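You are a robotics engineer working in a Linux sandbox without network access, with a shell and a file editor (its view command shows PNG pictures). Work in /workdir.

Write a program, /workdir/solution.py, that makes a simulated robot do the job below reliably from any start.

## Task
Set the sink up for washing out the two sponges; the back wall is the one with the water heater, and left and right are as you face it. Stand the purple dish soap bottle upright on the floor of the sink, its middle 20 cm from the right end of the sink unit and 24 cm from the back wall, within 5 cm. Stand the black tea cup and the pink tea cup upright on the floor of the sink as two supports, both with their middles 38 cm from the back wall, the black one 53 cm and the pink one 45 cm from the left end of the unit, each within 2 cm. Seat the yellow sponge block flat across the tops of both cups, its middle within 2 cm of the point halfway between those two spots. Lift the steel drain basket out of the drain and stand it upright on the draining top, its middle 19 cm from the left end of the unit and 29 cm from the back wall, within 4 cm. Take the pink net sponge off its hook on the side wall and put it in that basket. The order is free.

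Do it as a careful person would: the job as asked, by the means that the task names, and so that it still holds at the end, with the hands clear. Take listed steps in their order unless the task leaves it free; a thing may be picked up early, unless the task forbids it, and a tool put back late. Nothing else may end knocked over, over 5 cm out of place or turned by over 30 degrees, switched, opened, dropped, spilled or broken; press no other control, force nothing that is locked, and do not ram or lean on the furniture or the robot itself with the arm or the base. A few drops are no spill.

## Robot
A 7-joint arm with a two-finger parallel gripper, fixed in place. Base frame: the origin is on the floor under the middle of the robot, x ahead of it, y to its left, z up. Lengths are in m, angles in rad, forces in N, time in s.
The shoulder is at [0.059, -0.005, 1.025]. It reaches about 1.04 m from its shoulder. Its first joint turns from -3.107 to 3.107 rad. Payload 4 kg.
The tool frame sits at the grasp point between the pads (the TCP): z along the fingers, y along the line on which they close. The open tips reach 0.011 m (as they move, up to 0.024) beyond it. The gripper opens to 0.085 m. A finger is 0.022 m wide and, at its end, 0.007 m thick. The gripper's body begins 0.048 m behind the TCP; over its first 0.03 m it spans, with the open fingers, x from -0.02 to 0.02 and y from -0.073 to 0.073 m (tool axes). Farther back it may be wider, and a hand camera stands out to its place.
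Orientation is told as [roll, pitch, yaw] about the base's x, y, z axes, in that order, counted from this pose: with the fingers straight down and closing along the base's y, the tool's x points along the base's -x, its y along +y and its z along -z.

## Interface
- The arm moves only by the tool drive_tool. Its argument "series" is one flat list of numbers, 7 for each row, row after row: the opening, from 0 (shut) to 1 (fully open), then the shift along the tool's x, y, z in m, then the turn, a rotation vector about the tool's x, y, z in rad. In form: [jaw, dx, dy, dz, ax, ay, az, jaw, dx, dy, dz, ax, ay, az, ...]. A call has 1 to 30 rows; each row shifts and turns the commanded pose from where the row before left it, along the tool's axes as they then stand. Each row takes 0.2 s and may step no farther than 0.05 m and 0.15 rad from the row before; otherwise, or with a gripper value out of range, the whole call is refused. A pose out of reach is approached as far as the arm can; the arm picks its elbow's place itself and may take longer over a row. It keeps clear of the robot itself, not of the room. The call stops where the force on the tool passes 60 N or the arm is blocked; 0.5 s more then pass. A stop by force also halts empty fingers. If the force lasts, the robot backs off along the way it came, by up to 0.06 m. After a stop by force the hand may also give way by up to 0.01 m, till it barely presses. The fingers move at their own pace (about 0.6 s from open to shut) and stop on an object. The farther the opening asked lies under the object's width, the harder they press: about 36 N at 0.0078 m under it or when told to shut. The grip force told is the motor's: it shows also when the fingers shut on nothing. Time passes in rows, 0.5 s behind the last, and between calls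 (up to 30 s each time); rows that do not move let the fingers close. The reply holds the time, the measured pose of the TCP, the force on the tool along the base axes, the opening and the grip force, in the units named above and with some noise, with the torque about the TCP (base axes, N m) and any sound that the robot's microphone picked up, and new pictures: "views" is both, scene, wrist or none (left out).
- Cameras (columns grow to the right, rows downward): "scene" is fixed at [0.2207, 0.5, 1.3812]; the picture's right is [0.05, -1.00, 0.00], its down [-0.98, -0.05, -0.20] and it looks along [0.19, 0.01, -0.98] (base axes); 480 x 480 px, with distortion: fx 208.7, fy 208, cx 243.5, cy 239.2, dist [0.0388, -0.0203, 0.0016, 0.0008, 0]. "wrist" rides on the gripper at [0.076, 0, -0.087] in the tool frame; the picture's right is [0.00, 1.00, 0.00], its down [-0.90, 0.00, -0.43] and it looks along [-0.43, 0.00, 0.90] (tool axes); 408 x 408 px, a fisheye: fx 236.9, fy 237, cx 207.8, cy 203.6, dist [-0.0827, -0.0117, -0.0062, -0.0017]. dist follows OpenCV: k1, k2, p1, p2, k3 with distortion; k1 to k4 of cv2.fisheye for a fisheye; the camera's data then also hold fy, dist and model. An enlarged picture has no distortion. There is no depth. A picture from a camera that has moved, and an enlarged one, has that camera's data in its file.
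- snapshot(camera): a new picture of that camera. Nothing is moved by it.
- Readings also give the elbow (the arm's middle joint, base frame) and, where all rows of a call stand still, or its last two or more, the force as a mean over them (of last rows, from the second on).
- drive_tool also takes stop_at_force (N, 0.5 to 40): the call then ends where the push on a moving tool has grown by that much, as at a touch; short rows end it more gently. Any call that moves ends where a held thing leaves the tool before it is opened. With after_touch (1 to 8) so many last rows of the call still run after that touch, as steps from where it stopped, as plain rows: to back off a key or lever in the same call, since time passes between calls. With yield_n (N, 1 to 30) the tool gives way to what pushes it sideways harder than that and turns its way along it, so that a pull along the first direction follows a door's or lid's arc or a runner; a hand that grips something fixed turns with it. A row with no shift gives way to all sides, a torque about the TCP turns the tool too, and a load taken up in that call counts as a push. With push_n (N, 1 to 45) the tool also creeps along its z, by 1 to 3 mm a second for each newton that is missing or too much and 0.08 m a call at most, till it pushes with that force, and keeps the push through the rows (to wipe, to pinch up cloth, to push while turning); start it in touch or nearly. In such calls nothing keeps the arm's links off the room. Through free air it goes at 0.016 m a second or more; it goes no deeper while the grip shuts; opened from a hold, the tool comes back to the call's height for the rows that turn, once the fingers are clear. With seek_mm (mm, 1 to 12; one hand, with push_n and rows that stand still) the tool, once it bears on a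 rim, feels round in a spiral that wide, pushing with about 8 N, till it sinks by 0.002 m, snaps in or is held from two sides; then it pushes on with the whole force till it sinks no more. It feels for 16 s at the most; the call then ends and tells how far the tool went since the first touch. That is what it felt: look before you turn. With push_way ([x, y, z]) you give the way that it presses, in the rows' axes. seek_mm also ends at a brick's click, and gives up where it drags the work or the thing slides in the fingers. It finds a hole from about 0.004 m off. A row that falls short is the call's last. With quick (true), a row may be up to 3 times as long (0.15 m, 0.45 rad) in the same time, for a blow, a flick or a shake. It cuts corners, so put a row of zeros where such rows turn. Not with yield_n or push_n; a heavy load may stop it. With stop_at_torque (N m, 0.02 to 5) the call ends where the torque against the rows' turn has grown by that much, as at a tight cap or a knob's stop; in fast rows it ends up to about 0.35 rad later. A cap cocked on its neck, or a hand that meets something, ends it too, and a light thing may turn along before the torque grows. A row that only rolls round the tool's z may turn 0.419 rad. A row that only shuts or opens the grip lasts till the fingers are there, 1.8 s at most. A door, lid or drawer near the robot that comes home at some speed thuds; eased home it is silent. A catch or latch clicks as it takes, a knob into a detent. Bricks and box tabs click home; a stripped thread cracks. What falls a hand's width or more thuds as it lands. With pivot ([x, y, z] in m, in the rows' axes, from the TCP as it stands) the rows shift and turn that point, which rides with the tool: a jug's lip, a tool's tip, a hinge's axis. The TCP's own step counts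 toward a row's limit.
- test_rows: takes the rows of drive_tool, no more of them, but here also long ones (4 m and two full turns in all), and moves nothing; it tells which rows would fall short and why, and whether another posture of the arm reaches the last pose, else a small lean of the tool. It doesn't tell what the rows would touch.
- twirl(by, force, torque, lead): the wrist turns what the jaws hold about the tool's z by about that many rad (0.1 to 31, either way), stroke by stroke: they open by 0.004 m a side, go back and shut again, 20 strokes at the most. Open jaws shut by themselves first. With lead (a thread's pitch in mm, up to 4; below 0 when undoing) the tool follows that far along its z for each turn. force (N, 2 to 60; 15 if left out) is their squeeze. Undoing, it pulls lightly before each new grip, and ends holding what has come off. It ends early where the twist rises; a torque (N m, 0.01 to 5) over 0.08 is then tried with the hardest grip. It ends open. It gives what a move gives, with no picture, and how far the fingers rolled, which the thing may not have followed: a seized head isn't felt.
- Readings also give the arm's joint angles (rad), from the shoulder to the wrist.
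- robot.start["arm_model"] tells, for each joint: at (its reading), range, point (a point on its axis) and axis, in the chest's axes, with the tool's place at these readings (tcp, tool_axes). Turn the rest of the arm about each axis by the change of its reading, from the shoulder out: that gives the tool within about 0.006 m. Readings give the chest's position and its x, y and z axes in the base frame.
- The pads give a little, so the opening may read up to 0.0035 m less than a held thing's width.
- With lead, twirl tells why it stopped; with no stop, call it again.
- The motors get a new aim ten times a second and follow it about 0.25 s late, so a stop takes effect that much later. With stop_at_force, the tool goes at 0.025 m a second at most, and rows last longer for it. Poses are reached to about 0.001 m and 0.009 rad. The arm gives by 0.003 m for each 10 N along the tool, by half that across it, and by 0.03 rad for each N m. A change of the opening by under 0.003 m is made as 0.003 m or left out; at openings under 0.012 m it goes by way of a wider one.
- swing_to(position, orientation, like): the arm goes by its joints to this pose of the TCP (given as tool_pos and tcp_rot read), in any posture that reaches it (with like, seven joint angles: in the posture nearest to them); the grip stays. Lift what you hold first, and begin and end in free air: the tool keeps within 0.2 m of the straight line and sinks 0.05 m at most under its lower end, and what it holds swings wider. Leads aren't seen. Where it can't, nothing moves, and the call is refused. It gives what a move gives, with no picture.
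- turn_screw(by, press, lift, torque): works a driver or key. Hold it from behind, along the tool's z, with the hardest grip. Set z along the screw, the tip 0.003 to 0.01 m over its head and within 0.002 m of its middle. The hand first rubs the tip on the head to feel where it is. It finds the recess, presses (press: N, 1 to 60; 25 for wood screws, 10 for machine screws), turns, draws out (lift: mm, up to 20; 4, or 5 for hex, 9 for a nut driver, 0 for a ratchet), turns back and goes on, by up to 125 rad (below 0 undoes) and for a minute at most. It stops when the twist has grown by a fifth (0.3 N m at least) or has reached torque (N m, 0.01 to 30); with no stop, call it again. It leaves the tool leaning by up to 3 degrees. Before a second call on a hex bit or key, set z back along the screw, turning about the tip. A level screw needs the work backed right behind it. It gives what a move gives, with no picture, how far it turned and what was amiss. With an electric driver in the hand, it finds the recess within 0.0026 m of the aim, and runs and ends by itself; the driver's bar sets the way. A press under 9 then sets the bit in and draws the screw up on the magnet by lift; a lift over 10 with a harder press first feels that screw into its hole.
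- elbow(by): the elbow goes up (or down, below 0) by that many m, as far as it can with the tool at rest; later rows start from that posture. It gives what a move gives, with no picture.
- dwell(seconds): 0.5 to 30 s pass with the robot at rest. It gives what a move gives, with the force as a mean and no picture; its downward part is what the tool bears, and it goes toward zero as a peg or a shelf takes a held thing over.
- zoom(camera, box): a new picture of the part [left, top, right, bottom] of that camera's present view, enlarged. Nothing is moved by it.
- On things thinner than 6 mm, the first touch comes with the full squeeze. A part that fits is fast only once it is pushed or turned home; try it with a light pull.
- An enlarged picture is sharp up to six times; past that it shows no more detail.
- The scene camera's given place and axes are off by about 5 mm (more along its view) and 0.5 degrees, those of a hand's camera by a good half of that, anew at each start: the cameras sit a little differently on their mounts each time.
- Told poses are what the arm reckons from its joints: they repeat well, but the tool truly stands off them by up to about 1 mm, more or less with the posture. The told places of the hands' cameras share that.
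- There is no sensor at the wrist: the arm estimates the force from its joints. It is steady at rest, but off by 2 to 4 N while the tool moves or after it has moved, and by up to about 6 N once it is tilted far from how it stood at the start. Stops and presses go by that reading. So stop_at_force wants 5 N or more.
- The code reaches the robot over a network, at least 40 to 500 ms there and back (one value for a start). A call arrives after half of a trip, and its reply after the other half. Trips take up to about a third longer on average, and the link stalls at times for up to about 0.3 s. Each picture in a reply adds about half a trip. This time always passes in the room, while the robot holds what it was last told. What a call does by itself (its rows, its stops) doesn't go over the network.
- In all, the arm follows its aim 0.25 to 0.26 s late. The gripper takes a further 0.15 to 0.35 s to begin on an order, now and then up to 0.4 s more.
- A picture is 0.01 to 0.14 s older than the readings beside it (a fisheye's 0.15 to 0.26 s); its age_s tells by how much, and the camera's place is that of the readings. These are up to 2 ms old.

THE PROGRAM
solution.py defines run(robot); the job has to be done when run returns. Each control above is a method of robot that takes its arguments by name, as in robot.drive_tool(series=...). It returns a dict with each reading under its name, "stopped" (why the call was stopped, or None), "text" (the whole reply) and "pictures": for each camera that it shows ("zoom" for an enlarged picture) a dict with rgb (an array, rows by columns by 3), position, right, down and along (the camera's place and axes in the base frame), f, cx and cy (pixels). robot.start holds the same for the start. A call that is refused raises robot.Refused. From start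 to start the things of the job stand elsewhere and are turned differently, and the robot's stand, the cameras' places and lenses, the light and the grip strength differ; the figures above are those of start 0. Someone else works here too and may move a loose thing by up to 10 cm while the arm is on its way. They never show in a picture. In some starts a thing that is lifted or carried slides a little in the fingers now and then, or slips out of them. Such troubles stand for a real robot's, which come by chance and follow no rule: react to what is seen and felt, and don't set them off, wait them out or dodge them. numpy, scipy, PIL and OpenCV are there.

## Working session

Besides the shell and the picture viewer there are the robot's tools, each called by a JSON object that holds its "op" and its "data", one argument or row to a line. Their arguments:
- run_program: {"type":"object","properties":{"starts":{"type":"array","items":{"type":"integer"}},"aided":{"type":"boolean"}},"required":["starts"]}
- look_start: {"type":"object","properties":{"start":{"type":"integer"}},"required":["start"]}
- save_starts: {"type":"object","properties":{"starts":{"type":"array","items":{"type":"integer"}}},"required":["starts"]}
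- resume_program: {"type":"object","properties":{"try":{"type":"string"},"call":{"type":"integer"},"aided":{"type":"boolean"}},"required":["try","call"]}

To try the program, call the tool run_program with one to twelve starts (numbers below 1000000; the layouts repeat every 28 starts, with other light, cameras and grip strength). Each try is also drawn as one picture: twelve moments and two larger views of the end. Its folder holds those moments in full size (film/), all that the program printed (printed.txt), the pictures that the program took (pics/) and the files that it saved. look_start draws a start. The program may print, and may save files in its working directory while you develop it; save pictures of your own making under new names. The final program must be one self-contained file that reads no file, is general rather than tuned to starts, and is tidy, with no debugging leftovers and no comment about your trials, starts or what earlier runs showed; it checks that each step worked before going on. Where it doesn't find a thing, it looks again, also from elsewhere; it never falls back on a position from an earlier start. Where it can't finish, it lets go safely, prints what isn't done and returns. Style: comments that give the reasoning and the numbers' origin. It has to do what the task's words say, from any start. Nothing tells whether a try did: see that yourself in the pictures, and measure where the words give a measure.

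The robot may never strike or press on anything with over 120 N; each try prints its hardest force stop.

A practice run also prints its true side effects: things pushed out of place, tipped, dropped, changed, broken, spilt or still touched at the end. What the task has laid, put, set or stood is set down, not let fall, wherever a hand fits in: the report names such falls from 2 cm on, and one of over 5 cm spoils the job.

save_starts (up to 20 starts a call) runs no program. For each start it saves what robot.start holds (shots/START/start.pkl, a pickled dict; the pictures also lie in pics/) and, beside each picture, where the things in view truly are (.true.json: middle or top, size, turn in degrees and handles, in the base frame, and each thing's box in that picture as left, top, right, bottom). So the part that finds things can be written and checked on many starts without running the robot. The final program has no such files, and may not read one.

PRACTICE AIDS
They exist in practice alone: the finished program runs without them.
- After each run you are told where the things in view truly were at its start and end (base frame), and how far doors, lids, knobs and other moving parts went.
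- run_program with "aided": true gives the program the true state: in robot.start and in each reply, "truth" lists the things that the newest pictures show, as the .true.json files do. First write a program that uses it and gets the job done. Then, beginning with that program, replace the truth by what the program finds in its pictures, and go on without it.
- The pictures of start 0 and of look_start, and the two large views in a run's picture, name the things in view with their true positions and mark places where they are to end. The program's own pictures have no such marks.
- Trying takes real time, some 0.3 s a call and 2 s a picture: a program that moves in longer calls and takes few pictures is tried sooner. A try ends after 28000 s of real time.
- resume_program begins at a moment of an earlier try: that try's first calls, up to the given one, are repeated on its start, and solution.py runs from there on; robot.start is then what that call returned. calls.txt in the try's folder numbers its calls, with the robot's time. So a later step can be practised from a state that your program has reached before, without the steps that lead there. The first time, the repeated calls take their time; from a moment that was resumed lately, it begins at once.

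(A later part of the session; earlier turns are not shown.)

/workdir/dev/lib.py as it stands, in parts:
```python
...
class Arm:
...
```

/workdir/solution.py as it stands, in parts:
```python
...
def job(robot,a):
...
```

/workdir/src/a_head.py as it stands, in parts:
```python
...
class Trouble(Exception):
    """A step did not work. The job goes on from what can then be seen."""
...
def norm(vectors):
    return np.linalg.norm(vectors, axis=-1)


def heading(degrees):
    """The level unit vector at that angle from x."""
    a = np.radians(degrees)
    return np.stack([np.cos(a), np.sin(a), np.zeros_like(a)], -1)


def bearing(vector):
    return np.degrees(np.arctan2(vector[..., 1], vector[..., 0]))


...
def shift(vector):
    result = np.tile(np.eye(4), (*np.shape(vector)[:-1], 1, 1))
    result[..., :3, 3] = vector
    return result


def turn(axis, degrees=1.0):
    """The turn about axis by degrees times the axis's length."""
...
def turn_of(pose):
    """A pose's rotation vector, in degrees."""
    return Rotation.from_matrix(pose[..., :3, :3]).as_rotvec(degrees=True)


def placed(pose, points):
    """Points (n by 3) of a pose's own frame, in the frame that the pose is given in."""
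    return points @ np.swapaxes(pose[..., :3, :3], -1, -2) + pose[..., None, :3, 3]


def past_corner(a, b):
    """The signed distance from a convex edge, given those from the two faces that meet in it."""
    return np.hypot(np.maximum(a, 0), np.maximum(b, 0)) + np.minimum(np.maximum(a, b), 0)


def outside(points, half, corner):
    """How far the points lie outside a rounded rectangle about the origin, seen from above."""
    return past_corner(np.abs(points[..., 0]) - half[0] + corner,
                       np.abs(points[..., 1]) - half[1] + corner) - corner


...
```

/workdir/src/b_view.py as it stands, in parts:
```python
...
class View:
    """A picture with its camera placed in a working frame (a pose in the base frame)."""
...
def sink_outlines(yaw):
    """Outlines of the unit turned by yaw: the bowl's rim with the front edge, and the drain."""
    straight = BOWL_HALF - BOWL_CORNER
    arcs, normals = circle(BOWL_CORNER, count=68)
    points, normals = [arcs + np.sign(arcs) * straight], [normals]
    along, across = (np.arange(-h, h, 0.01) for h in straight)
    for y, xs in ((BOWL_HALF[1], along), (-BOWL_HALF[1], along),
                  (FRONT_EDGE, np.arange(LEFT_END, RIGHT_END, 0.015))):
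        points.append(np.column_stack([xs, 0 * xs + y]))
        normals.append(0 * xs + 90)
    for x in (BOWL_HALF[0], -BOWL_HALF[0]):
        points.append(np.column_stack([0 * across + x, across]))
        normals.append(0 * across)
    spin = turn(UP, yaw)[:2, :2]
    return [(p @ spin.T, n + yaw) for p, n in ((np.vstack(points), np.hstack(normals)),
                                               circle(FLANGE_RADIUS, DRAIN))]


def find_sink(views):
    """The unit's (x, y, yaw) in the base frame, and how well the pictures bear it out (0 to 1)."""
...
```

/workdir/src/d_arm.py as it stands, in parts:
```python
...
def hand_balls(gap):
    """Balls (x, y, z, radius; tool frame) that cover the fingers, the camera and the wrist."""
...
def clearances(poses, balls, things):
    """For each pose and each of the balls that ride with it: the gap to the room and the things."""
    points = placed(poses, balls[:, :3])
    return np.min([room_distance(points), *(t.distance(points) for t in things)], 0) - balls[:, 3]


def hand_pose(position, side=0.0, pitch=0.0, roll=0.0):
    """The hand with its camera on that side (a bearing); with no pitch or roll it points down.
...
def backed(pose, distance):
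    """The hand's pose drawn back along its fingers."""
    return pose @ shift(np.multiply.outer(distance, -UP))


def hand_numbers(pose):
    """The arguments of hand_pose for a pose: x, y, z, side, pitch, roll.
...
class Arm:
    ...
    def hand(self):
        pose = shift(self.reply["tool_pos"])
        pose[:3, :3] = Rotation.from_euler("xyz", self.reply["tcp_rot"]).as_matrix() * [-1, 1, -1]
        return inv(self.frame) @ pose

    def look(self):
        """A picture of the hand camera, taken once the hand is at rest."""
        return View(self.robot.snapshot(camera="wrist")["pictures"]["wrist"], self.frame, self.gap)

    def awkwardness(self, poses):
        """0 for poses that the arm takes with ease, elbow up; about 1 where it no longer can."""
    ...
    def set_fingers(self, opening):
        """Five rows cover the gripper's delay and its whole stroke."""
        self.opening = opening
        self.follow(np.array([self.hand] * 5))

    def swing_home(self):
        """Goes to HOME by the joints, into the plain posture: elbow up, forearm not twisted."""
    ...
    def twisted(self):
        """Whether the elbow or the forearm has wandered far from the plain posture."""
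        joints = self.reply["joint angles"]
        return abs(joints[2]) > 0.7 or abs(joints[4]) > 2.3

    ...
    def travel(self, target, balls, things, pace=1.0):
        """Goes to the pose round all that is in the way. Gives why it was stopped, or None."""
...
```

```bash
cd /workdir; cat > src/c_things.py <<'E'


# ------------------------------------------------------------------------------------------------
# The loose things
# ------------------------------------------------------------------------------------------------
PALM = 0.040    # how far behind the TCP a thing may reach: the gripper's body begins at 0.048


def rings(sections):
    """Points round a shape given as rounded rectangles: (z, half in x, half in y, corner radius)."""
    arc = heading(np.arange(16) * 22.5 + 11.25)
    return np.vstack([arc * c + np.sign(arc) * [a - c, b - c, 0] + z * UP for z, a, b, c in sections])


def tilt_of(pose):
    return np.degrees(np.arccos(np.clip(pose[..., 2, 2], -1, 1)))


class Thing:
    """A loose thing. Its own frame has the origin in the middle of its foot and z along its axis."""

    sections = ()
    opening, squeeze = 0.085, 0.0   # the fingers' gap to go round it, and the gap asked for to hold it
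    soft = False
    supports = ()                   # the things that it is to end on or in

    def __init__(self, name):
        self.name, self.pose = name, None
        self.points = rings(self.sections)
        self.height, *self.half, self.corner = np.max(self.sections, 0)

    @property
    def middle(self):
        return self.pose[:3, 3] + self.pose[:3, 2] * self.height / 2

    def distance(self, points):
        local = (points - self.middle) @ self.pose[:3, :3]
        return past_corner(outside(local, self.half, self.corner),
                           np.abs(local[..., 2]) - self.height / 2)

    def stands_at(self, spot, within):
        return norm(self.pose[:3, 3] - spot) < within and tilt_of(self.pose) < 10


def deep_grip(top, half_length, side, pitch):
    """The hand as far down a thing's axis as the near edge of its top allows."""
    a = np.radians(abs(pitch))
    return hand_pose(UP * (top - (PALM - half_length * np.sin(a)) / np.cos(a)), side, pitch)


class Bottle(Thing):
    sections = [(0, 0.020, 0.011, 0.004), (0.008, 0.028, 0.018, 0.009), (0.147, 0.028, 0.018, 0.009),
                (0.155, 0.020, 0.011, 0.004), (0.189, 0.006, 0.006, 0.006)]

    def grips(self):
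        """By the body rather than the cap, which leaves it room to slide."""
        for side, (length, width) in zip((0, 90, 180, 270), 2 * [self.half, self.half[::-1]]):
            for pitch, reluctance in ((40, 0), (55, 0.1), (-50, 2)):
                yield deep_grip(0.155, length - 0.004, side, pitch), 2 * width, reluctance

    def goals(self):
        return shift(BOTTLE_SPOT) @ turn(UP, np.arange(0, 360, 15))

    def done(self):
        return self.stands_at(BOTTLE_SPOT, 0.035)


class Cup(Thing):
    sections = [(0, 0.024, 0.024, 0.024), (0.02, 0.029, 0.029, 0.029), (0.078, 0.0325, 0.0325, 0.0325)]

    def __init__(self, name, spot):
        super().__init__(name)
        self.spot = spot

    def grips(self):
        """At a pitch of 25 the camera looks straight into the cup."""
        for side in range(0, 360, 15):
            for pitch, reluctance in ((25, 0), (10, 0.3), (40, 0.2), (55, 1), (-50, 2)):
                yield deep_grip(self.height, self.corner, side, pitch), 0.063, reluctance

    def goals(self):
        return shift(self.spot) @ turn(UP, np.arange(0, 360, 15))

    def done(self):
        return self.stands_at(self.spot, 0.009)


class Basket(Thing):
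    """Its x runs along the bail, a wire that spans the basket just over the rim."""

    sections = [(0, 0.048, 0.048, 0.048), (0.07, 0.06, 0.06, 0.06), (0.076, 0.046, 0.002, 0.002)]
    opening = 0.03

    def grips(self):
        """The hand rolls about the wire to keep off the heater's outlet above the drain."""
        for side in (0, 180):
            for roll in (-28, -17, 0, 17, 28):
                yield backed(hand_pose(UP * self.height, side, 0.0, roll), 0.006), 0.0036, 0

    def goals(self):
        """With the bail so, the hand that brings the net sponge has room over the bowl."""
        return shift(BASKET_SPOT) @ turn(UP, np.array([60, 75, 240, 255]))

    def done(self):
        return self.stands_at(BASKET_SPOT, 0.03)


class Net(Thing):
    """The net sponge, a pillow. Its x is its thickness and its z points to the ring."""

    sections = [(0, 0.008, 0.022, 0.008), (0.008, 0.014, 0.029, 0.012), (0.03, 0.020, 0.034, 0.016),
                (0.085, 0.020, 0.034, 0.016), (0.104, 0.014, 0.029, 0.012), (0.12, 0.004, 0.005, 0.004)]
    squeeze, soft = 0.038, True

    def __init__(self, name, basket):
        super().__init__(name)
        self.supports = [basket]

    def grips(self):
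        """Above what will be inside the basket, and pitched so that the camera misses the hook."""
        for side in (0, 180):
            yield backed(hand_pose(UP * 0.092, side, 60.0), 0.004), 0.04, 0

    def goals(self):
        """Upright in either half of the basket, beside the bail."""
        halves = turn(UP, np.array([90, 270]))[:, None] @ shift([0.027, 0, 0.003])
        return (self.supports[0].pose @ halves @ turn(UP, np.array([0, 180]))).reshape(-1, 4, 4)

    def done(self):
        offset = self.middle - self.supports[0].pose[:3, 3]
        return norm(offset[:2]) < 0.045 and 0 < offset[2] < 0.078


class Block(Thing):
    sections = [(0, 0.049, 0.030, 0.004), (0.03, 0.049, 0.030, 0.004)]
    squeeze, soft = 0.044, True

    def __init__(self, name, cups):
        super().__init__(name)
        self.supports = cups
        self.spot = (BLACK_SPOT + PINK_SPOT) / 2 + UP * cups[0].height

    def grips(self):
        """Across its width, with the tips just clear of what it lies on."""
        for side in (0, 180):
            for pitch, reluctance in ((0, 0), (20, 0.1), (-20, 0.3), (40, 0.5)):
                yield hand_pose(UP * 0.025, side, pitch), 0.044, reluctance

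    def goals(self):
        return shift(self.spot) @ turn(UP, np.array([0, 180]))

    def done(self):
        return self.stands_at(self.spot, 0.012)
E
cat > src/e_job.py <<'E'


# ------------------------------------------------------------------------------------------------
# The job
# ------------------------------------------------------------------------------------------------
STAND_OFF = 0.09        # from here the camera has the whole thing in view and the tips are clear
SURVEY = [hand_pose([-0.33, -0.12, 1.07], 140.0, 30.0),     # the draining top
          hand_pose([-0.05, -0.21, 1.04], 90.0, 27.0),      # the bowl
          hand_pose([0.16, -0.10, 1.22], 5.0, 60.0)]        # the right wall


class Job:
    def __init__(self, robot):
        self.arm = Arm(robot)
        cups = [Cup("pink cup", PINK_SPOT), Cup("black cup", BLACK_SPOT)]
        basket = Basket("drain basket")
        # The tall bottle goes first; the cups then clear the top for the basket.
        self.things = [Bottle("soap bottle"), *cups, basket, Net("net sponge", basket),
                       Block("yellow sponge", cups)]
        self.held, self.in_hand = None, None    # the thing in the hand, and its pose in the tool frame

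    def run(self):
        self.find_unit()
        self.survey()
        for thing in self.things:
            try:
                self.move(thing, thing.goals())
            except Trouble as trouble:
                print(f"{thing.name}: {trouble}")
                return
        self.go(HOME)

    def find_unit(self):
        (x, y, yaw), score = find_sink([View(self.arm.reply["pictures"]["wrist"], np.eye(4), self.arm.gap)])
        self.arm.frame = shift([x, y, 0]) @ turn(UP, yaw)
        self.arm.swing_home()

    def survey(self):
        views = []
        for pose in SURVEY:
            self.go(pose)
            views.append(self.arm.look())
        for thing in self.things:
            self.locate(thing, views)

    # ---- Moving -------------------------------------------------------------------------------
    def others(self, *left_out):
        return [t for t in self.things if t.pose is not None and t not in (self.held, *left_out)]

    def balls(self):
        """The hand with what it holds."""
        balls = hand_balls(self.arm.gap)
        if self.held:
            points = placed(self.in_hand, self.held.points[::2])
            balls = np.vstack([balls, np.column_stack([points, np.zeros(len(points))])])
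        return balls

    def go(self, pose):
        """Takes the empty hand to a pose, by way of HOME if the arm's posture is in the way."""
        if not self.arm.twisted() and not self.arm.travel(pose, self.balls(), self.others()):
            return
        self.arm.travel(HOME, self.balls(), self.others())
        self.arm.swing_home()
        stopped = self.arm.travel(pose, self.balls(), self.others())
        if stopped:
            raise Trouble(stopped)

    def hardship(self, poses, gaps, things):
        """How hard it is for the hand to work at these poses and to come and go along its fingers."""
        balls = np.vstack([hand_balls(gap) for gap in gaps])
        line = backed(poses[..., None, :, :], np.linspace(0, STAND_OFF, 4))
        room = clearances(line, balls, things)
        # The fingers have to go near the ground; the rest of the hand should keep well off.
        wanted = np.where(balls[:, 3] < 0.012, 0.012, 0.03)
        tight = (np.maximum(1 - room / wanted, 0) ** 2).max((-1, -2))
        awkward = self.arm.awkwardness(line).max(-1)
        return np.where((tight > 1) | (awkward > 1.5), np.inf, 3 * tight + 3 * awkward)

    def choose_grip(self, thing, goals):
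        """The grip that suits best both where the thing is and where it is to go."""
        grips, widths, costs = (np.array(column) for column in zip(*thing.grips()))
        gaps = thing.opening, widths.min()
        picks, places = thing.pose @ grips, goals[:, None] @ grips
        twist = np.abs(hand_numbers(places)[..., 3] - hand_numbers(picks)[..., 3]) / 300
        costs = costs + self.hardship(picks, gaps, self.others(thing)) + np.min(
            twist + self.hardship(places, gaps, self.others(thing, *thing.supports)), 0)
        if not np.isfinite(costs.min()):
            raise Trouble("no room for the hand")
        return grips[costs.argmin()], widths[costs.argmin()]

    def choose_goal(self, goals):
        """The hand's pose for the best of the held thing's goals."""
        places = goals @ inv(self.in_hand)
        costs = np.abs(hand_numbers(places)[:, 3] - hand_numbers(self.arm.hand)[3]) / 300
        costs += self.hardship(places, (self.held.opening, self.arm.gap), self.others(*self.held.supports))
        if not np.isfinite(costs.min()):
            raise Trouble("no room for the hand at the goal")
        return places[costs.argmin()]

    def above(self, pose):
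        """The lowest pose straight over this one from which the held thing is free to travel."""
        poses = shift(np.outer(np.arange(0.04, 0.16, 0.01), UP)) @ pose
        room = clearances(poses, self.balls(), self.others()).min(-1)
        return poses[np.argmax(room >= min(0.025, room.max() - 0.003))]

    # ---- Handling -----------------------------------------------------------------------------
    def move(self, thing, goals):
        self.pick(thing, goals)
        self.lift()
        self.carry(goals)
        self.let_go()
        if not self.locate(thing, [self.arm.look()]):
            raise Trouble("not seen after it was set down")

    def pick(self, thing, goals):
        for _ in range(4):
            grip, width = self.choose_grip(thing, goals)
            self.arm.opening = thing.opening
            self.go(backed(thing.pose @ grip, STAND_OFF))
            if self.close_in(thing, grip):
                break
        else:
            raise Trouble("could not get the fingers round it")
        self.arm.set_fingers(thing.squeeze)
        self.held, self.in_hand = thing, inv(self.arm.hand) @ thing.pose
        self.in_hand[1, 3] = 0      # the fingers have centred it
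        if abs(self.arm.gap - width) > min(0.008, 0.6 * width) or not self.holding():
            raise Trouble("the fingers did not close on it")
        self.check_hold()

    def close_in(self, thing, grip):
        """Brings the fingers round the thing in stages, with a look at each: it may be moved at
        any time. Backs off and gives False if it is no longer where the hand is going."""
        start = self.arm.hand
        for distance, slack in ((STAND_OFF / 2, 0.02), (0, 0.008), (0, 0.006)):
            expected = thing.pose @ grip
            if not self.locate(thing, [self.arm.look()]):
                break
            change = inv(expected) @ thing.pose @ grip
            if norm(change[:3, 3]) > slack or norm(turn_of(change)) > 1000 * slack:
                break
            target = backed(thing.pose @ grip, distance)
            if norm(target[:3, 3] - self.arm.hand[:3, 3]) > 0.003:
                if self.arm.line(target, step=0.005, stop_at_force=10):
                    break
        else:
            return True
        self.arm.line(start)
        return False

    def holding(self):
        """The motor's force shows also when the fingers have shut on nothing, so the gap counts too."""
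        return self.arm.reply["grasp_force"] > 1 and self.arm.gap > 0.0015

    def lift(self):
        start = self.arm.hand
        if isinstance(self.held, Net) and self.held.middle[2] > 1:
            for out, up in ((0, 0.006), (0.008, 0.008), (0.018, 0.014), (0.05, 0.014)):
                self.arm.line(shift([-out, 0, up]) @ start, step=0.003)
                self.arm.look()
        else:
            self.arm.line(self.above(start))
        self.check_hold()

    def carry(self, goals):
        for _ in range(4):
            target = self.choose_goal(goals)
            stopped = self.arm.travel(self.above(target), self.balls(), self.others(), pace=0.8)
            before = self.in_hand
            self.check_hold()
            change = inv(before) @ self.in_hand
            if not stopped and norm(change[:2, 3]) < 0.008 and norm(turn_of(change)) < 6:
                break
        else:
            raise Trouble("could not bring it to its goal")
        self.set_down(self.choose_goal(goals))

    def set_down(self, target):
        """Lowers the held thing till the ground takes it. A sponge gives too little force for that."""
        self.arm.line(shift(UP * (self.arm.hand[2, 3] - target[2, 3])) @ target)
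        depth = 0.002 if self.held.soft else 0.012
        stopped = self.arm.line(shift(-depth * UP) @ target, step=0.0025, stop_at_force=7)
        if not stopped and not self.held.soft:
            raise Trouble("felt no ground under it")

    def let_go(self):
        thing, self.held = self.held, None
        thing.pose = self.arm.hand @ self.in_hand
        self.arm.set_fingers(thing.opening)
        self.arm.line(backed(self.arm.hand, STAND_OFF), step=0.015)


def run(robot):
    Job(robot).run()
E
cat > dev/shim.py <<'E'


# ==== development shim ====
import builtins, pickle, traceback, time as _time
np.set_printoptions(precision=4, suppress=True, linewidth=220)
_out = open('out.txt', 'w')
def note(*x): builtins.print(*x, file=_out, flush=True)
def print(*x): builtins.print(*x); note('>>>>', *x)
_G = dict(log=[], truth={}, tag='start', true_frame=None, job=None)
_NAMES = {'soap bottle': 'dish soap bottle', 'pink cup': 'tea cup', 'black cup': 'tea cup', 'drain basket': 'drain basket', 'net sponge': 'net sponge', 'yellow sponge': 'kitchen sponge'}
def true_poses(name, truth, F):
    out = []
    for t in truth or []:
        if t['name'] != _NAMES[name]: continue
        c = placed(inv(F), np.array([t['centre']]))[0]; yaw0 = bearing(F[:3, 0])
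        if 'corners' in t:
            k = np.array(t['corners']); e = k[1] - k[0] if norm(k[1] - k[0]) > norm(k[2] - k[1]) else k[2] - k[1]
            P = shift(c - UP * .015) @ turn(UP, bearing(e) - yaw0)
        else:
            yaw = 0 if 'cup' in name else t['yaw'] - yaw0
            z = t['foot_top_z'][0] + (.004 if 'net' in name else 0)
            P = shift([c[0], c[1], z]) @ turn(UP, yaw)
        out.append((P, t))
    return out
class _Robot:
    def __init__(s, r): s.r = r; s.start = r.start; s.Refused = r.Refused; s.n = 0
    def __getattr__(s, k):
        def call(**kw):
            r = getattr(s.r, k)(**kw); s.n += 1; job = _G['job']; a = job.arm
            if k in ('snapshot', 'zoom'):
                p = dict(list(r['pictures'].values())[0])
                _G['log'].append(dict(picture=p, gap=a.gap, frame=a.frame, true_frame=_G['true_frame'], hand=a.hand, truth=r.get('truth'), tag=_G['tag'], call=s.n,
                    held=job.held.name if job.held else None, in_hand=job.in_hand, poses={t.name: t.pose for t in job.things}))
                _G['truth'] = r.get('truth'); note('  #%d look %d' % (s.n, len(_G['log']) - 1), _G['tag'])
                if job.held and r.get('truth'):
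                    for P, t in true_poses(job.held.name, r['truth'], a.frame):
                        if norm(P[:3, 3] - a.hand[:3, 3]) < .2: note('      held truth: centre-tcp', placed(inv(a.frame), np.array([t['centre']]))[0] - a.hand[:3, 3], 'tilt', t.get('tilt'), 'yaw', t.get('yaw'), t.get('foot_top_z'))
            elif 'tool_pos' in r:
                old = a.reply; a.reply = r
                note('  #%d %s t=%.0f' % (s.n, k, r['time_s']), hand_numbers(a.hand).round(3), 'gap', r['finger_gap'], r['grasp_force'], 'F', np.round(r['wrist_force'], 1), 'q', np.round(r['joint angles'], 1), (r['stopped'] or '')[:70], *[l for l in r['text'].split('\n') if 'sound' in l or 'heard' in l])
                a.reply = old
            return r
        return call
def _wrap(cls, name):
    f = getattr(cls, name)
    def g(self, *a, **k):
        who = next((x.name for x in a if isinstance(x, Thing)), self.held.name if getattr(self, 'held', None) else '')
        old = _G['tag']; _G['tag'] = name + ':' + who; note(name, who)
        try: return f(self, *a, **k)
        finally: _G['tag'] = old
    setattr(cls, name, g)
for _n in ('survey', 'move', 'pick', 'close_in', 'lift', 'carry', 'set_down', 'let_go', 'search', 'recover'):
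    if hasattr(Job, _n): _wrap(Job, _n)
if MODE == 'truth':
    def _locate(self, thing, views):
        c = [P for e in _G['log'][-len(views):] for P, t in true_poses(thing.name, e['truth'], self.arm.frame)]
        if not c: note('   not seen', thing.name); return False
        if thing.pose is None: P = (max if 'pink' in thing.name else min)(c, key=lambda P: P[0, 3])
        else:
            P = min(c, key=lambda P: norm(P[:3, 3] - thing.pose[:3, 3]))
            if P[:3, 0] @ thing.pose[:3, 0] < 0: P = P @ turn(UP, 180)
        thing.pose = P; note('   at', thing.name, P[:3, 3], bearing(P[:3, 0]).round()); return True
    Job.locate = _locate
    def _hold(self):
        self.arm.look()
        if not self.holding(): raise Trouble('slipped out')
    Job.check_hold = _hold
    _fu = Job.find_unit
    def _find_unit(self):
        _fu(self); self.arm.frame = _G['true_frame']
    Job.find_unit = _find_unit
def run(robot):
    r = _Robot(robot); job = _G['job'] = Job(r)
    b = [t for t in robot.start.get('truth') or [] if t['name'] == 'sink bowl']
    if b: _G['true_frame'] = shift([*b[0]['top'][:2], 0]) @ turn(UP, -45)
    t0 = _time.process_time()
    try:
        if 'before_run' in globals(): before_run(job)
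        else: job.run()
    except Exception:
        print(traceback.format_exc()[-900:])
    finally:
        note('cpu', _time.process_time() - t0); pickle.dump(_G['log'], open('log.pkl', 'wb'))
E
cat > dev/build.py <<'E'
import sys,glob
s=''.join(open(f).read() for f in sorted(glob.glob('/workdir/src/[a-z]_*.py')))
if len(sys.argv)>1:
    s+='\nMODE=%r\n'%sys.argv[1]+open('/workdir/dev/shim.py').read()
    for f in sys.argv[2:]: s+='\n'+open(f).read()
compile(s,'solution.py','exec')
open('/workdir/solution.py','w').write(s); print(s.count('\n'),'lines')
E
python - <<'E'
s=open('/workdir/src/b_view.py').read()
s=s.replace("spin = turn(UP, yaw)[:2, :2]","spin = turn(UP, yaw)[:2, :2]")
open('/workdir/src/b_view.py','w').write(s)
E
python dev/build.py truth
```

```text
972 lines
```

{"op": "run_program", "data": {
  "starts": [6],
  "aided": true
}}

```text
start 6: the program ran to its end; ended at 42 s after 15 calls; force stops 0; side effects: dish soap is still touched; picture: runs/008_start6/film.png
truly, at the start (base frame, m): dish soap bottle middle [0.062, 0.704, 0.894], turned 132.0 degrees; sink bowl top [0.52, 0.314, 0.64], turned -45.0 degrees; tea cup middle [0.03, 0.631, 0.839], turned 157.0 degrees; tea cup middle [0.177, 0.53, 0.839], turned -45.0 degrees; kitchen sponge middle [0.551, 0.17, 0.655]; drain basket middle [0.556, 0.346, 0.588], turned -25.0 degrees; draining top top [0.163, 0.615, 0.8], turned -45.0 degrees; net sponge middle [0.698, 0.03, 1.163], turned -40.0 degrees; heater outlet lever middle [0.549, 0.373, 0.94], turned to 0.0 degrees (shut 0.0, open 70.0)
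truly, at the end (base frame, m): dish soap bottle middle [0.061, 0.704, 0.895], turned 132.0 degrees; tea cup middle [0.03, 0.631, 0.839], turned 157.0 degrees; tea cup middle [0.177, 0.53, 0.839], turned -45.0 degrees; kitchen sponge middle [0.551, 0.17, 0.655]; draining top top [0.163, 0.615, 0.8], turned -45.0 degrees; net sponge middle [0.698, 0.03, 1.163], turned -40.0 degrees; drain lid middle [0.25, 0.841, 0.813], turned -20.0 degrees; heater gas cock middle [0.269, 0.863, 1.007], turned to 90.0 degrees (shut 0.0, open 90.0); spare gas cock middle [0.33, 0.801, 0.897], turned to 0.0 degrees (shut 0.0, open 90.0); heater battery drawer middle [0.427, 0.745, 1.076], slid to 0.0 (shut 0.0, open 0.085)
truly, parts that move: heater outlet lever turns from 0 (shut) to 70 (open) degrees: 0 at the start, 0 to 0 on the way, 0 at the end; heater outlet hose turns from 0 (shut) to 40 (open) degrees: 0 at the start, 0 to 0 on the way, 0 at the end; heater ignition button slides from 0 (shut) to 5 (open) mm: -0 at the start, -0 to -0 on the way, -0 at the end; heater temperature dial turns from 0 (shut) to 200 (open) degrees: 100 at the start, 100 to 100 on the way, 100 at the end; heater capacity slider slides from 0 (shut) to 32 (open) mm: 32 at the start, 32 to 32 on the way, 32 at the end; heater battery drawer slides from 0 (shut) to 85 (open) mm: 0 at the start, 0 to 0 on the way, 0 at the end; spare gas cock turns from 0 (shut) to 90 (open) degrees: 0 at the start, 0 to 0 on the way, 0 at the end; heater gas cock turns from 0 (shut) to 90 (open) degrees: 90 at the start, 90 to 90 on the way, 90 at the end
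soap bottle: the fingers did not close on it
```

```bash
cd /workdir; cat runs/008_start6/out.txt; cat > dev/mont.py <<'E'
import sys,pickle,numpy as np
from PIL import Image,ImageDraw
L=list(enumerate(pickle.load(open('/workdir/runs/'+sys.argv[1]+'/log.pkl','rb'))))
if len(sys.argv)>2: L=[(i,p) for i,p in L if str(i) in sys.argv[2:] or any(a in p['tag'] for a in sys.argv[2:] if not a.isdigit())]
c=2 if len(L)<=2 else 4 if len(L)<=12 else 6 if len(L)<=24 else 8
n=min(600,1800//c)
M=Image.new('RGB',(c*n,((len(L)+c-1)//c)*n))
for k,(i,p) in enumerate(L):
    im=Image.fromarray(p['picture']['rgb']).resize((n,n),Image.LANCZOS);ImageDraw.Draw(im).text((3,3),'%d %s'%(i,p['tag']),fill='lime');M.paste(im,(k%c*n,k//c*n))
M.save('/workdir/dev/m.png')
E
python dev/mont.py 008_start6
```

```text
  #1 swing_to t=10 [ -0.15   -0.17    1.08  180.173   0.      0.115] gap 0.0853 0.1 F [ 0.   1.5 -0.3] q [ 0.9  0.2 -0.   1.6  0.   1.4  1.4] 
survey 
  #2 drive_tool t=14 [ -0.33   -0.119   1.07  140.125  30.08   -0.26 ] gap 0.0853 0.2 F [ 0.3  0.6 -2. ] q [ 1.   0.1 -0.1  1.8 -0.3  0.8  0.7] 
  #3 look 0 survey:
  #4 drive_tool t=18 [-0.05  -0.211  1.04  89.839 26.986 -0.   ] gap 0.0853 0.1 F [-2.2  1.8 -3. ] q [ 0.7 -0.2  0.1  2.2 -0.1  0.7  0.3] 
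  #5 look 1 survey:
  #6 drive_tool t=23 [ 0.161 -0.1    1.218  4.974 59.931 -0.   ] gap 0.0853 0.2 F [-0.2  0.7 -1.4] q [ 0.4  0.3 -0.5  1.5  1.2  1.6 -1.8] 
  #7 look 2 survey:
   at soap bottle [-0.5996 -0.0481  0.8   ] 177.0
   at pink cup [-0.3953 -0.0898  0.8   ] 0.0
   at black cup [-0.5706 -0.1223  0.8   ] 0.0
   at drain basket [0.0028 0.0481 0.549 ] 20.0
   at net sponge [ 0.3267 -0.075   1.094 ] 5.0
   at yellow sponge [ 0.1237 -0.0799  0.64  ] -180.0
move soap bottle
pick soap bottle
  #8 drive_tool t=28 [-0.183 -0.077  1.113 90.925 51.108  0.082] gap 0.0853 0.0 F [-0.4  0.2 -1.1] q [ 0.6 -0.1 -0.4  2.1  0.6  0.3 -0.7] 
  #9 drive_tool t=33 [ -0.526  -0.052   0.971 176.814  54.889  -0.   ] gap 0.0853 0.1 F [ 0.6  1.4 -1.6] q [ 0.9  0.7 -0.3  1.6 -1.1  0.8  1.9] 
close_in soap bottle
  #10 look 3 close_in:soap bottle
   at soap bottle [-0.5996 -0.0481  0.8   ] 177.0
  #11 drive_tool t=36 [ -0.562  -0.05    0.945 177.387  54.832  -0.   ] gap 0.0853 0.1 F [ 1.   2.1 -1.9] q [ 1.   0.8 -0.3  1.5 -1.1  0.7  2. ] 
  #12 look 4 close_in:soap bottle
   at soap bottle [-0.5996 -0.0481  0.8   ] 177.0
  #13 drive_tool t=39 [ -0.6    -0.048   0.92  176.988  54.889   0.077] gap 0.0853 0.2 F [ 1.  -0.2 -0.4] q [ 1.1  0.9 -0.3  1.5 -1.1  0.6  2. ] 
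  #14 look 5 close_in:soap bottle
   at soap bottle [-0.5996 -0.0481  0.8   ] 177.0
  #15 drive_tool t=42 [ -0.6    -0.048   0.919 176.789  54.889   0.116] gap 0.0507 36.3 F [ 0.3  1.1 -1.9] q [ 1.1  0.9 -0.3  1.5 -1.1  0.6  2. ] 
>>>> soap bottle: the fingers did not close on it
cpu 6.619003475
```

View /workdir/dev/m.png

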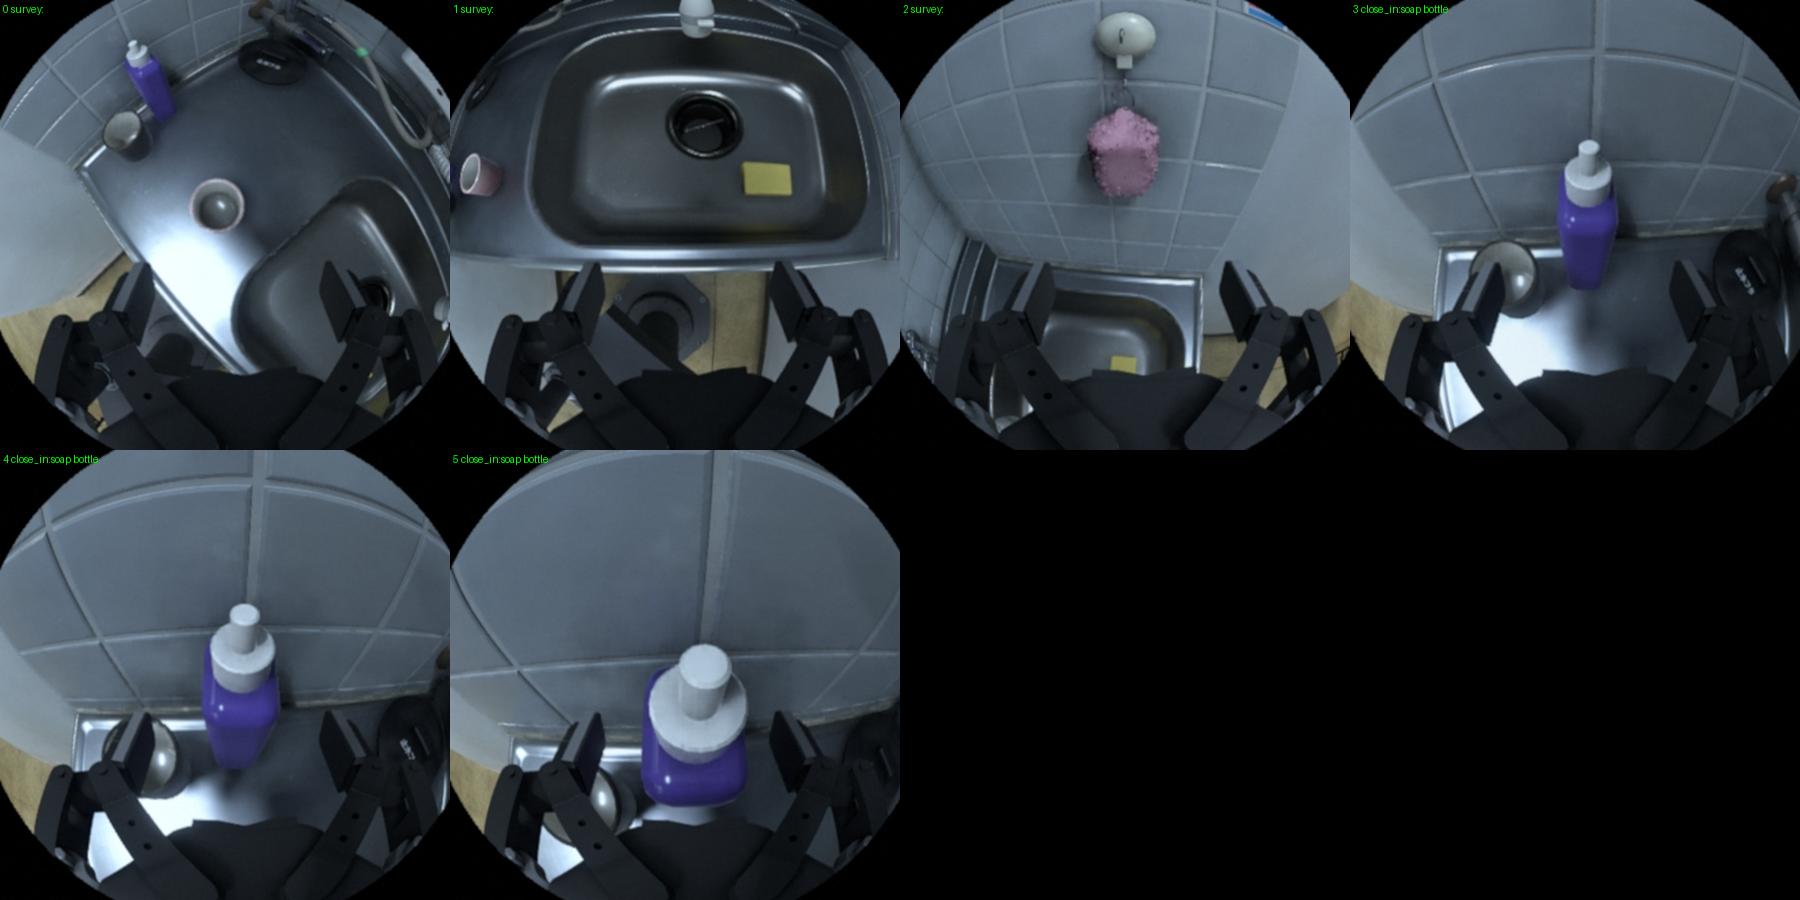

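```bash
cd /workdir; cat > dev/x1.py <<'E'
def before_run(job):
    a=job.arm; a.frame=_G['true_frame']=shift([.52,.314,0])@turn(UP,-45)
    h=a.hand
    for back in (0,.01,.02,.03):
        a.line(backed(h,back)); a.set_fingers(0); a.look(); a.set_fingers(0); a.set_fingers(.085)
E
python dev/build.py truth dev/x1.py
```

```text
978 lines
```

{"op": "resume_program", "data": {
  "try": "008_start6",
  "call": 13,
  "aided": true
}}

```text
start 6: the program ran to its end; ended at 69 s after 20 calls; force stops 0; side effects: none; picture: runs/009_start6/film.png
truly, at the start (base frame, m): dish soap bottle middle [0.062, 0.704, 0.894], turned 132.0 degrees; sink bowl top [0.52, 0.314, 0.64], turned -45.0 degrees; tea cup middle [0.03, 0.631, 0.839], turned 157.0 degrees; tea cup middle [0.177, 0.53, 0.839], turned -45.0 degrees; kitchen sponge middle [0.551, 0.17, 0.655]; drain basket middle [0.556, 0.346, 0.588], turned -25.0 degrees; draining top top [0.163, 0.615, 0.8], turned -45.0 degrees; net sponge middle [0.698, 0.03, 1.163], turned -40.0 degrees; heater outlet lever middle [0.549, 0.373, 0.94], turned to 0.0 degrees (shut 0.0, open 70.0)
truly, at the end (base frame, m): dish soap bottle middle [0.061, 0.704, 0.894], turned 132.0 degrees; sink bowl top [0.52, 0.314, 0.64], turned -45.0 degrees; tea cup middle [0.03, 0.631, 0.839], turned 157.0 degrees; tea cup middle [0.177, 0.53, 0.839], turned -45.0 degrees; kitchen sponge middle [0.551, 0.17, 0.655]; drain basket middle [0.556, 0.346, 0.588], turned -25.0 degrees; draining top top [0.163, 0.615, 0.8], turned -45.0 degrees; net sponge middle [0.698, 0.03, 1.163], turned -40.0 degrees; drain lid middle [0.25, 0.841, 0.813], turned -20.0 degrees; heater gas cock middle [0.269, 0.863, 1.007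], turned to 90.0 degrees (shut 0.0, open 90.0); spare gas cock middle [0.33, 0.801, 0.897], turned to 0.0 degrees (shut 0.0, open 90.0); heater battery drawer middle [0.427, 0.745, 1.076], slid to 0.0 (shut 0.0, open 0.085); heater capacity slider middle [0.494, 0.612, 1.018], slid to 0.032 (shut 0.0, open 0.032)
truly, parts that move: heater outlet lever turns from 0 (shut) to 70 (open) degrees: 0 at the start, 0 to 0 on the way, 0 at the end; heater outlet hose turns from 0 (shut) to 40 (open) degrees: 0 at the start, 0 to 0 on the way, 0 at the end; heater ignition button slides from 0 (shut) to 5 (open) mm: -0 at the start, -0 to -0 on the way, -0 at the end; heater temperature dial turns from 0 (shut) to 200 (open) degrees: 100 at the start, 100 to 100 on the way, 100 at the end; heater capacity slider slides from 0 (shut) to 32 (open) mm: 32 at the start, 32 to 32 on the way, 32 at the end; heater battery drawer slides from 0 (shut) to 85 (open) mm: 0 at the start, 0 to 0 on the way, 0 at the end; spare gas cock turns from 0 (shut) to 90 (open) degrees: 0 at the start, 0 to 0 on the way, 0 at the end; heater gas cock turns from 0 (shut) to 90 (open) degrees: 90 at the start, 90 to 90 on the way, 90 at the end
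```

```bash
cd /workdir; cat runs/009_start6/out.txt; python dev/mont.py 009_start6
```

```text
  #1 drive_tool t=40 [ -0.599  -0.048   0.92  176.874  54.889   0.077] gap 0.0853 0.2 F [ 1.  -0.3 -0.4] q [ 1.1  0.9 -0.3  1.5 -1.1  0.6  2. ] 
  #2 drive_tool t=42 [ -0.6    -0.048   0.92  176.931  54.889   0.077] gap 0.0503 36.4 F [-0.1  1.2 -2.5] q [ 1.1  0.9 -0.3  1.5 -1.1  0.6  2. ] 
  #3 look 0 start
  #4 drive_tool t=44 [ -0.6    -0.048   0.92  176.874  54.889   0.077] gap 0.0503 36.1 F [-0.2  1.2 -2.5] q [ 1.1  0.9 -0.3  1.5 -1.1  0.6  2. ] 
  #5 drive_tool t=46 [ -0.6    -0.048   0.92  176.874  54.889   0.077] gap 0.0853 0.0 F [-0.6  0.9 -2.4] q [ 1.1  0.9 -0.3  1.5 -1.1  0.6  2. ] 
  #6 drive_tool t=47 [ -0.591  -0.049   0.925 176.874  54.889   0.077] gap 0.0853 0.0 F [-1.4  1.8 -3. ] q [ 1.   0.8 -0.3  1.5 -1.1  0.6  2. ] 
  #7 drive_tool t=49 [ -0.591  -0.049   0.925 176.874  54.889   0.077] gap 0.0411 40.3 F [-1.1  1.8 -3.4] q [ 1.   0.8 -0.3  1.5 -1.1  0.6  2. ] 
  #8 look 1 start
  #9 drive_tool t=51 [ -0.591  -0.049   0.925 176.874  54.889   0.077] gap 0.0411 40.6 F [-1.1  1.7 -3.4] q [ 1.   0.8 -0.3  1.5 -1.1  0.6  2. ] 
  #10 drive_tool t=54 [ -0.591  -0.049   0.925 176.988  55.004   0.077] gap 0.0853 0.1 F [-0.4  1.4 -2.1] q [ 1.   0.8 -0.3  1.5 -1.1  0.6  2. ] 
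  #11 drive_tool t=54 [ -0.584  -0.048   0.932 176.929  54.889   0.   ] gap 0.0853 0.0 F [-0.5  2.3 -2.8] q [ 1.   0.8 -0.3  1.5 -1.1  0.7  2. ] 
  #12 drive_tool t=57 [ -0.584  -0.049   0.932 176.897  55.004  -0.116] gap 0.0401 40.4 F [-0.5  2.4 -2.4] q [ 1.   0.8 -0.3  1.5 -1.1  0.7  2. ] 
  #13 look 2 start
  #14 drive_tool t=59 [ -0.584  -0.049   0.932 176.897  55.004  -0.116] gap 0.0401 40.6 F [-0.5  2.5 -2.4] q [ 1.   0.8 -0.3  1.5 -1.1  0.7  2. ] 
  #15 drive_tool t=61 [ -0.584  -0.048   0.932 176.897  55.004  -0.116] gap 0.0853 0.1 F [-0.3  2.6 -2.3] q [ 1.   0.8 -0.3  1.5 -1.1  0.7  2. ] 
  #16 drive_tool t=62 [ -0.575  -0.048   0.938 176.924  55.004  -0.154] gap 0.0853 0.1 F [-0.8  2.3 -2.3] q [ 1.   0.8 -0.3  1.5 -1.1  0.7  2. ] 
  #17 drive_tool t=64 [ -0.575  -0.049   0.938 176.874  54.717   0.077] gap 0.0401 40.4 F [-1.1  2.4  1.5] q [ 1.   0.8 -0.3  1.5 -1.1  0.7  1.9] 
  #18 look 3 start
  #19 drive_tool t=66 [ -0.575  -0.049   0.938 176.874  54.717   0.077] gap 0.0401 41.0 F [-1.   2.5  1.4] q [ 1.   0.8 -0.3  1.5 -1.1  0.7  1.9] 
  #20 drive_tool t=68 [ -0.574  -0.049   0.937 176.788  54.603   0.116] gap 0.0853 0.0 F [-0.1  2.1 -2.1] q [ 1.   0.8 -0.3  1.5 -1.1  0.7  1.9] 
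cpu 0.249348057
```

View /workdir/dev/m.png

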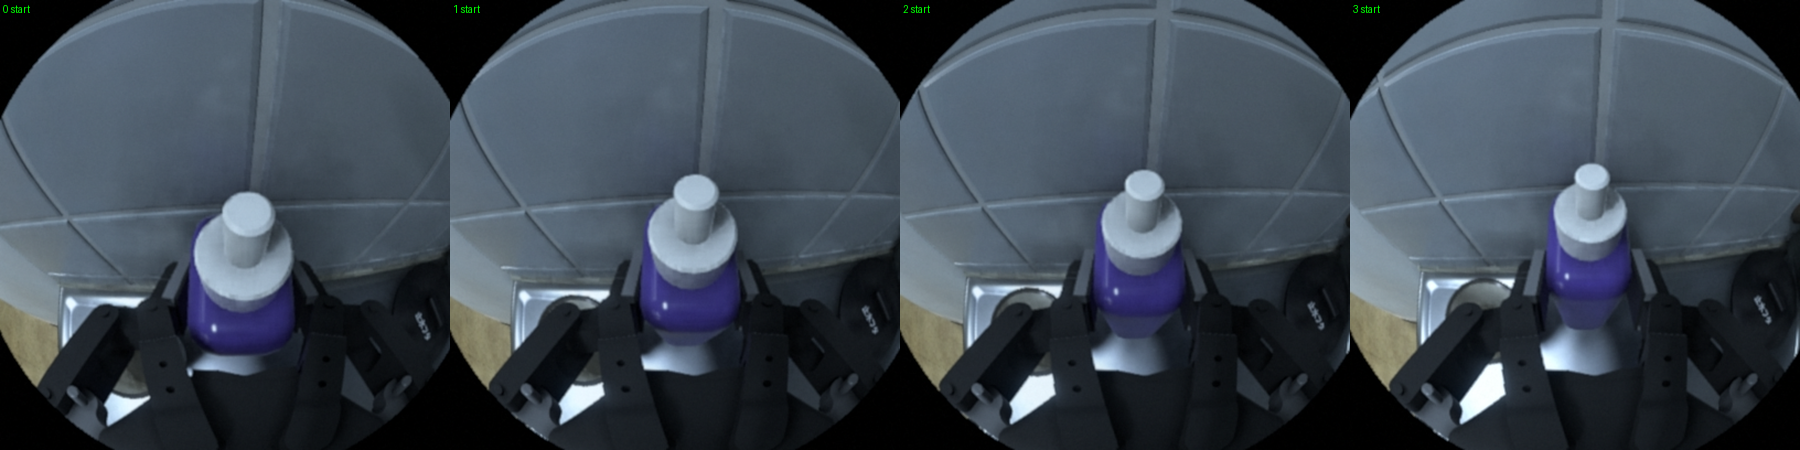

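```bash
cd /workdir; python - <<'E'
s=open('src/c_things.py').read()
s=s.replace("PALM = 0.040    # how far behind the TCP a thing may reach: the gripper's body begins at 0.048","PALM = 0.030    # a thing that reaches farther behind the TCP meets the links, and the tips curl in")
s=s.replace('''def deep_grip(top, half_length, side, pitch):
    """The hand as far down a thing's axis as the near edge of its top allows."""
    a = np.radians(abs(pitch))
    return hand_pose(UP * (top - (PALM - half_length * np.sin(a)) / np.cos(a)), side, pitch)''','''def deep_grip(top, half_length, side, pitch, short):
    """The hand, stopping short of a thing's axis, as far down as the near edge of its top allows."""
    a = np.radians(abs(pitch))
    depth = (PALM + short - half_length * np.sin(a)) / np.cos(a)
    return backed(hand_pose(UP * (top - depth), side, pitch), short)''')
s=s.replace("deep_grip(0.155, length - 0.004, side, pitch), 2 * width","deep_grip(0.155, length, side, pitch, 0.012), 2 * width")
s=s.replace("deep_grip(self.height, self.corner, side, pitch)","deep_grip(self.height, self.corner, side, pitch, 0.004)")
s=s.replace("(0.008, 0.028, 0.018, 0.009), (0.147, 0.028, 0.018, 0.009)","(0.008, 0.029, 0.019, 0.011), (0.147, 0.029, 0.019, 0.011)")
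open('src/c_things.py','w').write(s)
E
python dev/build.py truth
```

```text
973 lines
```

{"op": "run_program", "data": {
  "starts": [6,9],
  "aided": true
}}

```text
start 6: the program ran to its end; ended at 249 s after 124 calls; force stops 0; side effects: none; picture: runs/010_start6/film.png
truly, at the start (base frame, m): dish soap bottle middle [0.062, 0.704, 0.894], turned 132.0 degrees; sink bowl top [0.52, 0.314, 0.64], turned -45.0 degrees; tea cup middle [0.03, 0.631, 0.839], turned 157.0 degrees; tea cup middle [0.177, 0.53, 0.839], turned -45.0 degrees; kitchen sponge middle [0.551, 0.17, 0.655]; drain basket middle [0.556, 0.346, 0.588], turned -25.0 degrees; draining top top [0.163, 0.615, 0.8], turned -45.0 degrees; net sponge middle [0.698, 0.03, 1.163], turned -40.0 degrees; heater outlet lever middle [0.549, 0.373, 0.94], turned to 0.0 degrees (shut 0.0, open 70.0)
truly, at the end (base frame, m): dish soap bottle middle [0.678, 0.256, 0.734], turned 60.0 degrees; sink bowl top [0.52, 0.314, 0.64], turned -45.0 degrees; tea cup middle [0.395, 0.338, 0.679], turned 172.0 degrees; tea cup middle [0.339, 0.395, 0.679], turned -45.0 degrees; kitchen sponge middle [0.368, 0.366, 0.733]; drain basket middle [0.224, 0.622, 0.838], turned 15.0 degrees; draining top top [0.163, 0.615, 0.8], turned -45.0 degrees; net sponge middle [0.235, 0.587, 0.876], turned 105.0 degrees; heater outlet lever middle [0.549, 0.373, 0.94], turned to 0.0 degrees (shut 0.0, open 70.0); heater outlet hose middle [0.518, 0.488, 0.988], turned to 0.0 degrees (shut 0.0, open 40.0); heater ignition button middle [0.487, 0.557, 1.093], slid to -0.0 (shut 0.0, open 0.005); heater temperature dial middle [0.497, 0.568, 1.093], turned to 100.0 degrees (shut 0.0, open 200.0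); heater capacity slider middle [0.494, 0.612, 1.018], slid to 0.032 (shut 0.0, open 0.032); heater water valve middle [0.69, 0.505, 1.049], turned to 180.0 degrees (shut 0.0, open 180.0)
truly, parts that move: heater outlet lever turns from 0 (shut) to 70 (open) degrees: 0 at the start, 0 to 0 on the way, 0 at the end; heater outlet hose turns from 0 (shut) to 40 (open) degrees: 0 at the start, 0 to 0 on the way, 0 at the end; heater ignition button slides from 0 (shut) to 5 (open) mm: -0 at the start, -0 to -0 on the way, -0 at the end; heater temperature dial turns from 0 (shut) to 200 (open) degrees: 100 at the start, 100 to 100 on the way, 100 at the end; heater capacity slider slides from 0 (shut) to 32 (open) mm: 32 at the start, 32 to 32 on the way, 32 at the end; heater battery drawer slides from 0 (shut) to 85 (open) mm: 0 at the start, 0 to 0 on the way, 0 at the end; spare gas cock turns from 0 (shut) to 90 (open) degrees: 0 at the start, 0 to 0 on the way, 0 at the end; heater gas cock turns from 0 (shut) to 90 (open) degrees: 90 at the start, 90 to 90 on the way, 90 at the end

start 9: the program ran to its end; ended at 279 s after 130 calls; force stops 0; side effects: none; picture: runs/010_start9/film.png
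truly, at the start (base frame, m): dish soap bottle middle [0.241, 0.685, 0.894], turned -73.0 degrees; sink bowl top [0.556, 0.35, 0.64], turned -45.0 degrees; tea cup middle [0.064, 0.675, 0.839], turned 17.0 degrees; tea cup middle [0.212, 0.566, 0.839], turned -45.0 degrees; kitchen sponge middle [0.587, 0.205, 0.655]; drain basket middle [0.591, 0.382, 0.588], turned -25.0 degrees; draining top top [0.198, 0.651, 0.8], turned -45.0 degrees; net sponge middle [0.733, 0.066, 1.163], turned -40.0 degrees; heater outlet hose middle [0.553, 0.523, 0.988], turned to 0.0 degrees (shut 0.0, open 40.0); heater ignition button middle [0.522, 0.593, 1.093], slid to -0.0 (shut 0.0, open 0.005); heater temperature dial middle [0.532, 0.604, 1.093], turned to 100.0 degrees (shut 0.0, open 200.0); heater outlet lever middle [0.584, 0.409, 0.94], turned to 0.0 degrees (shut 0.0, open 70.0); heater capacity slider middle [0.529, 0.647, 1.018], slid to 0.032 (shut 0.0, open 0.032)
truly, at the end (base frame, m): dish soap bottle middle [0.714, 0.29, 0.734], turned -120.0 degrees; sink bowl top [0.556, 0.35, 0.64], turned -45.0 degrees; tea cup middle [0.432, 0.374, 0.679], turned 17.0 degrees; tea cup middle [0.375, 0.431, 0.679], turned -49.0 degrees; kitchen sponge middle [0.403, 0.402, 0.733]; drain basket middle [0.26, 0.658, 0.838], turned 15.0 degrees; draining top top [0.198, 0.651, 0.8], turned -45.0 degrees; net sponge middle [0.254, 0.678, 0.877], turned 107.0 degrees; heater outlet lever middle [0.584, 0.409, 0.94], turned to 0.0 degrees (shut 0.0, open 70.0); heater outlet hose middle [0.553, 0.523, 0.988], turned to 0.0 degrees (shut 0.0, open 40.0); heater ignition button middle [0.522, 0.593, 1.093], slid to -0.0 (shut 0.0, open 0.005); heater temperature dial middle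 [0.532, 0.604, 1.093], turned to 100.0 degrees (shut 0.0, open 200.0); heater water valve middle [0.725, 0.541, 1.049], turned to 180.0 degrees (shut 0.0, open 180.0)
truly, parts that move: heater outlet hose turns from 0 (shut) to 40 (open) degrees: 0 at the start, 0 to 0 on the way, 0 at the end; heater ignition button slides from 0 (shut) to 5 (open) mm: -0 at the start, -0 to -0 on the way, -0 at the end; heater temperature dial turns from 0 (shut) to 200 (open) degrees: 100 at the start, 100 to 100 on the way, 100 at the end; heater outlet lever turns from 0 (shut) to 70 (open) degrees: 0 at the start, 0 to 0 on the way, 0 at the end; heater capacity slider slides from 0 (shut) to 32 (open) mm: 32 at the start, 32 to 32 on the way, 32 at the end; heater battery drawer slides from 0 (shut) to 85 (open) mm: 0 at the start, 0 to 0 on the way, 0 at the end; spare gas cock turns from 0 (shut) to 90 (open) degrees: 0 at the start, 0 to 0 on the way, 0 at the end; heater gas cock turns from 0 (shut) to 90 (open) degrees: 90 at the start, 90 to 90 on the way, 90 at the end
```

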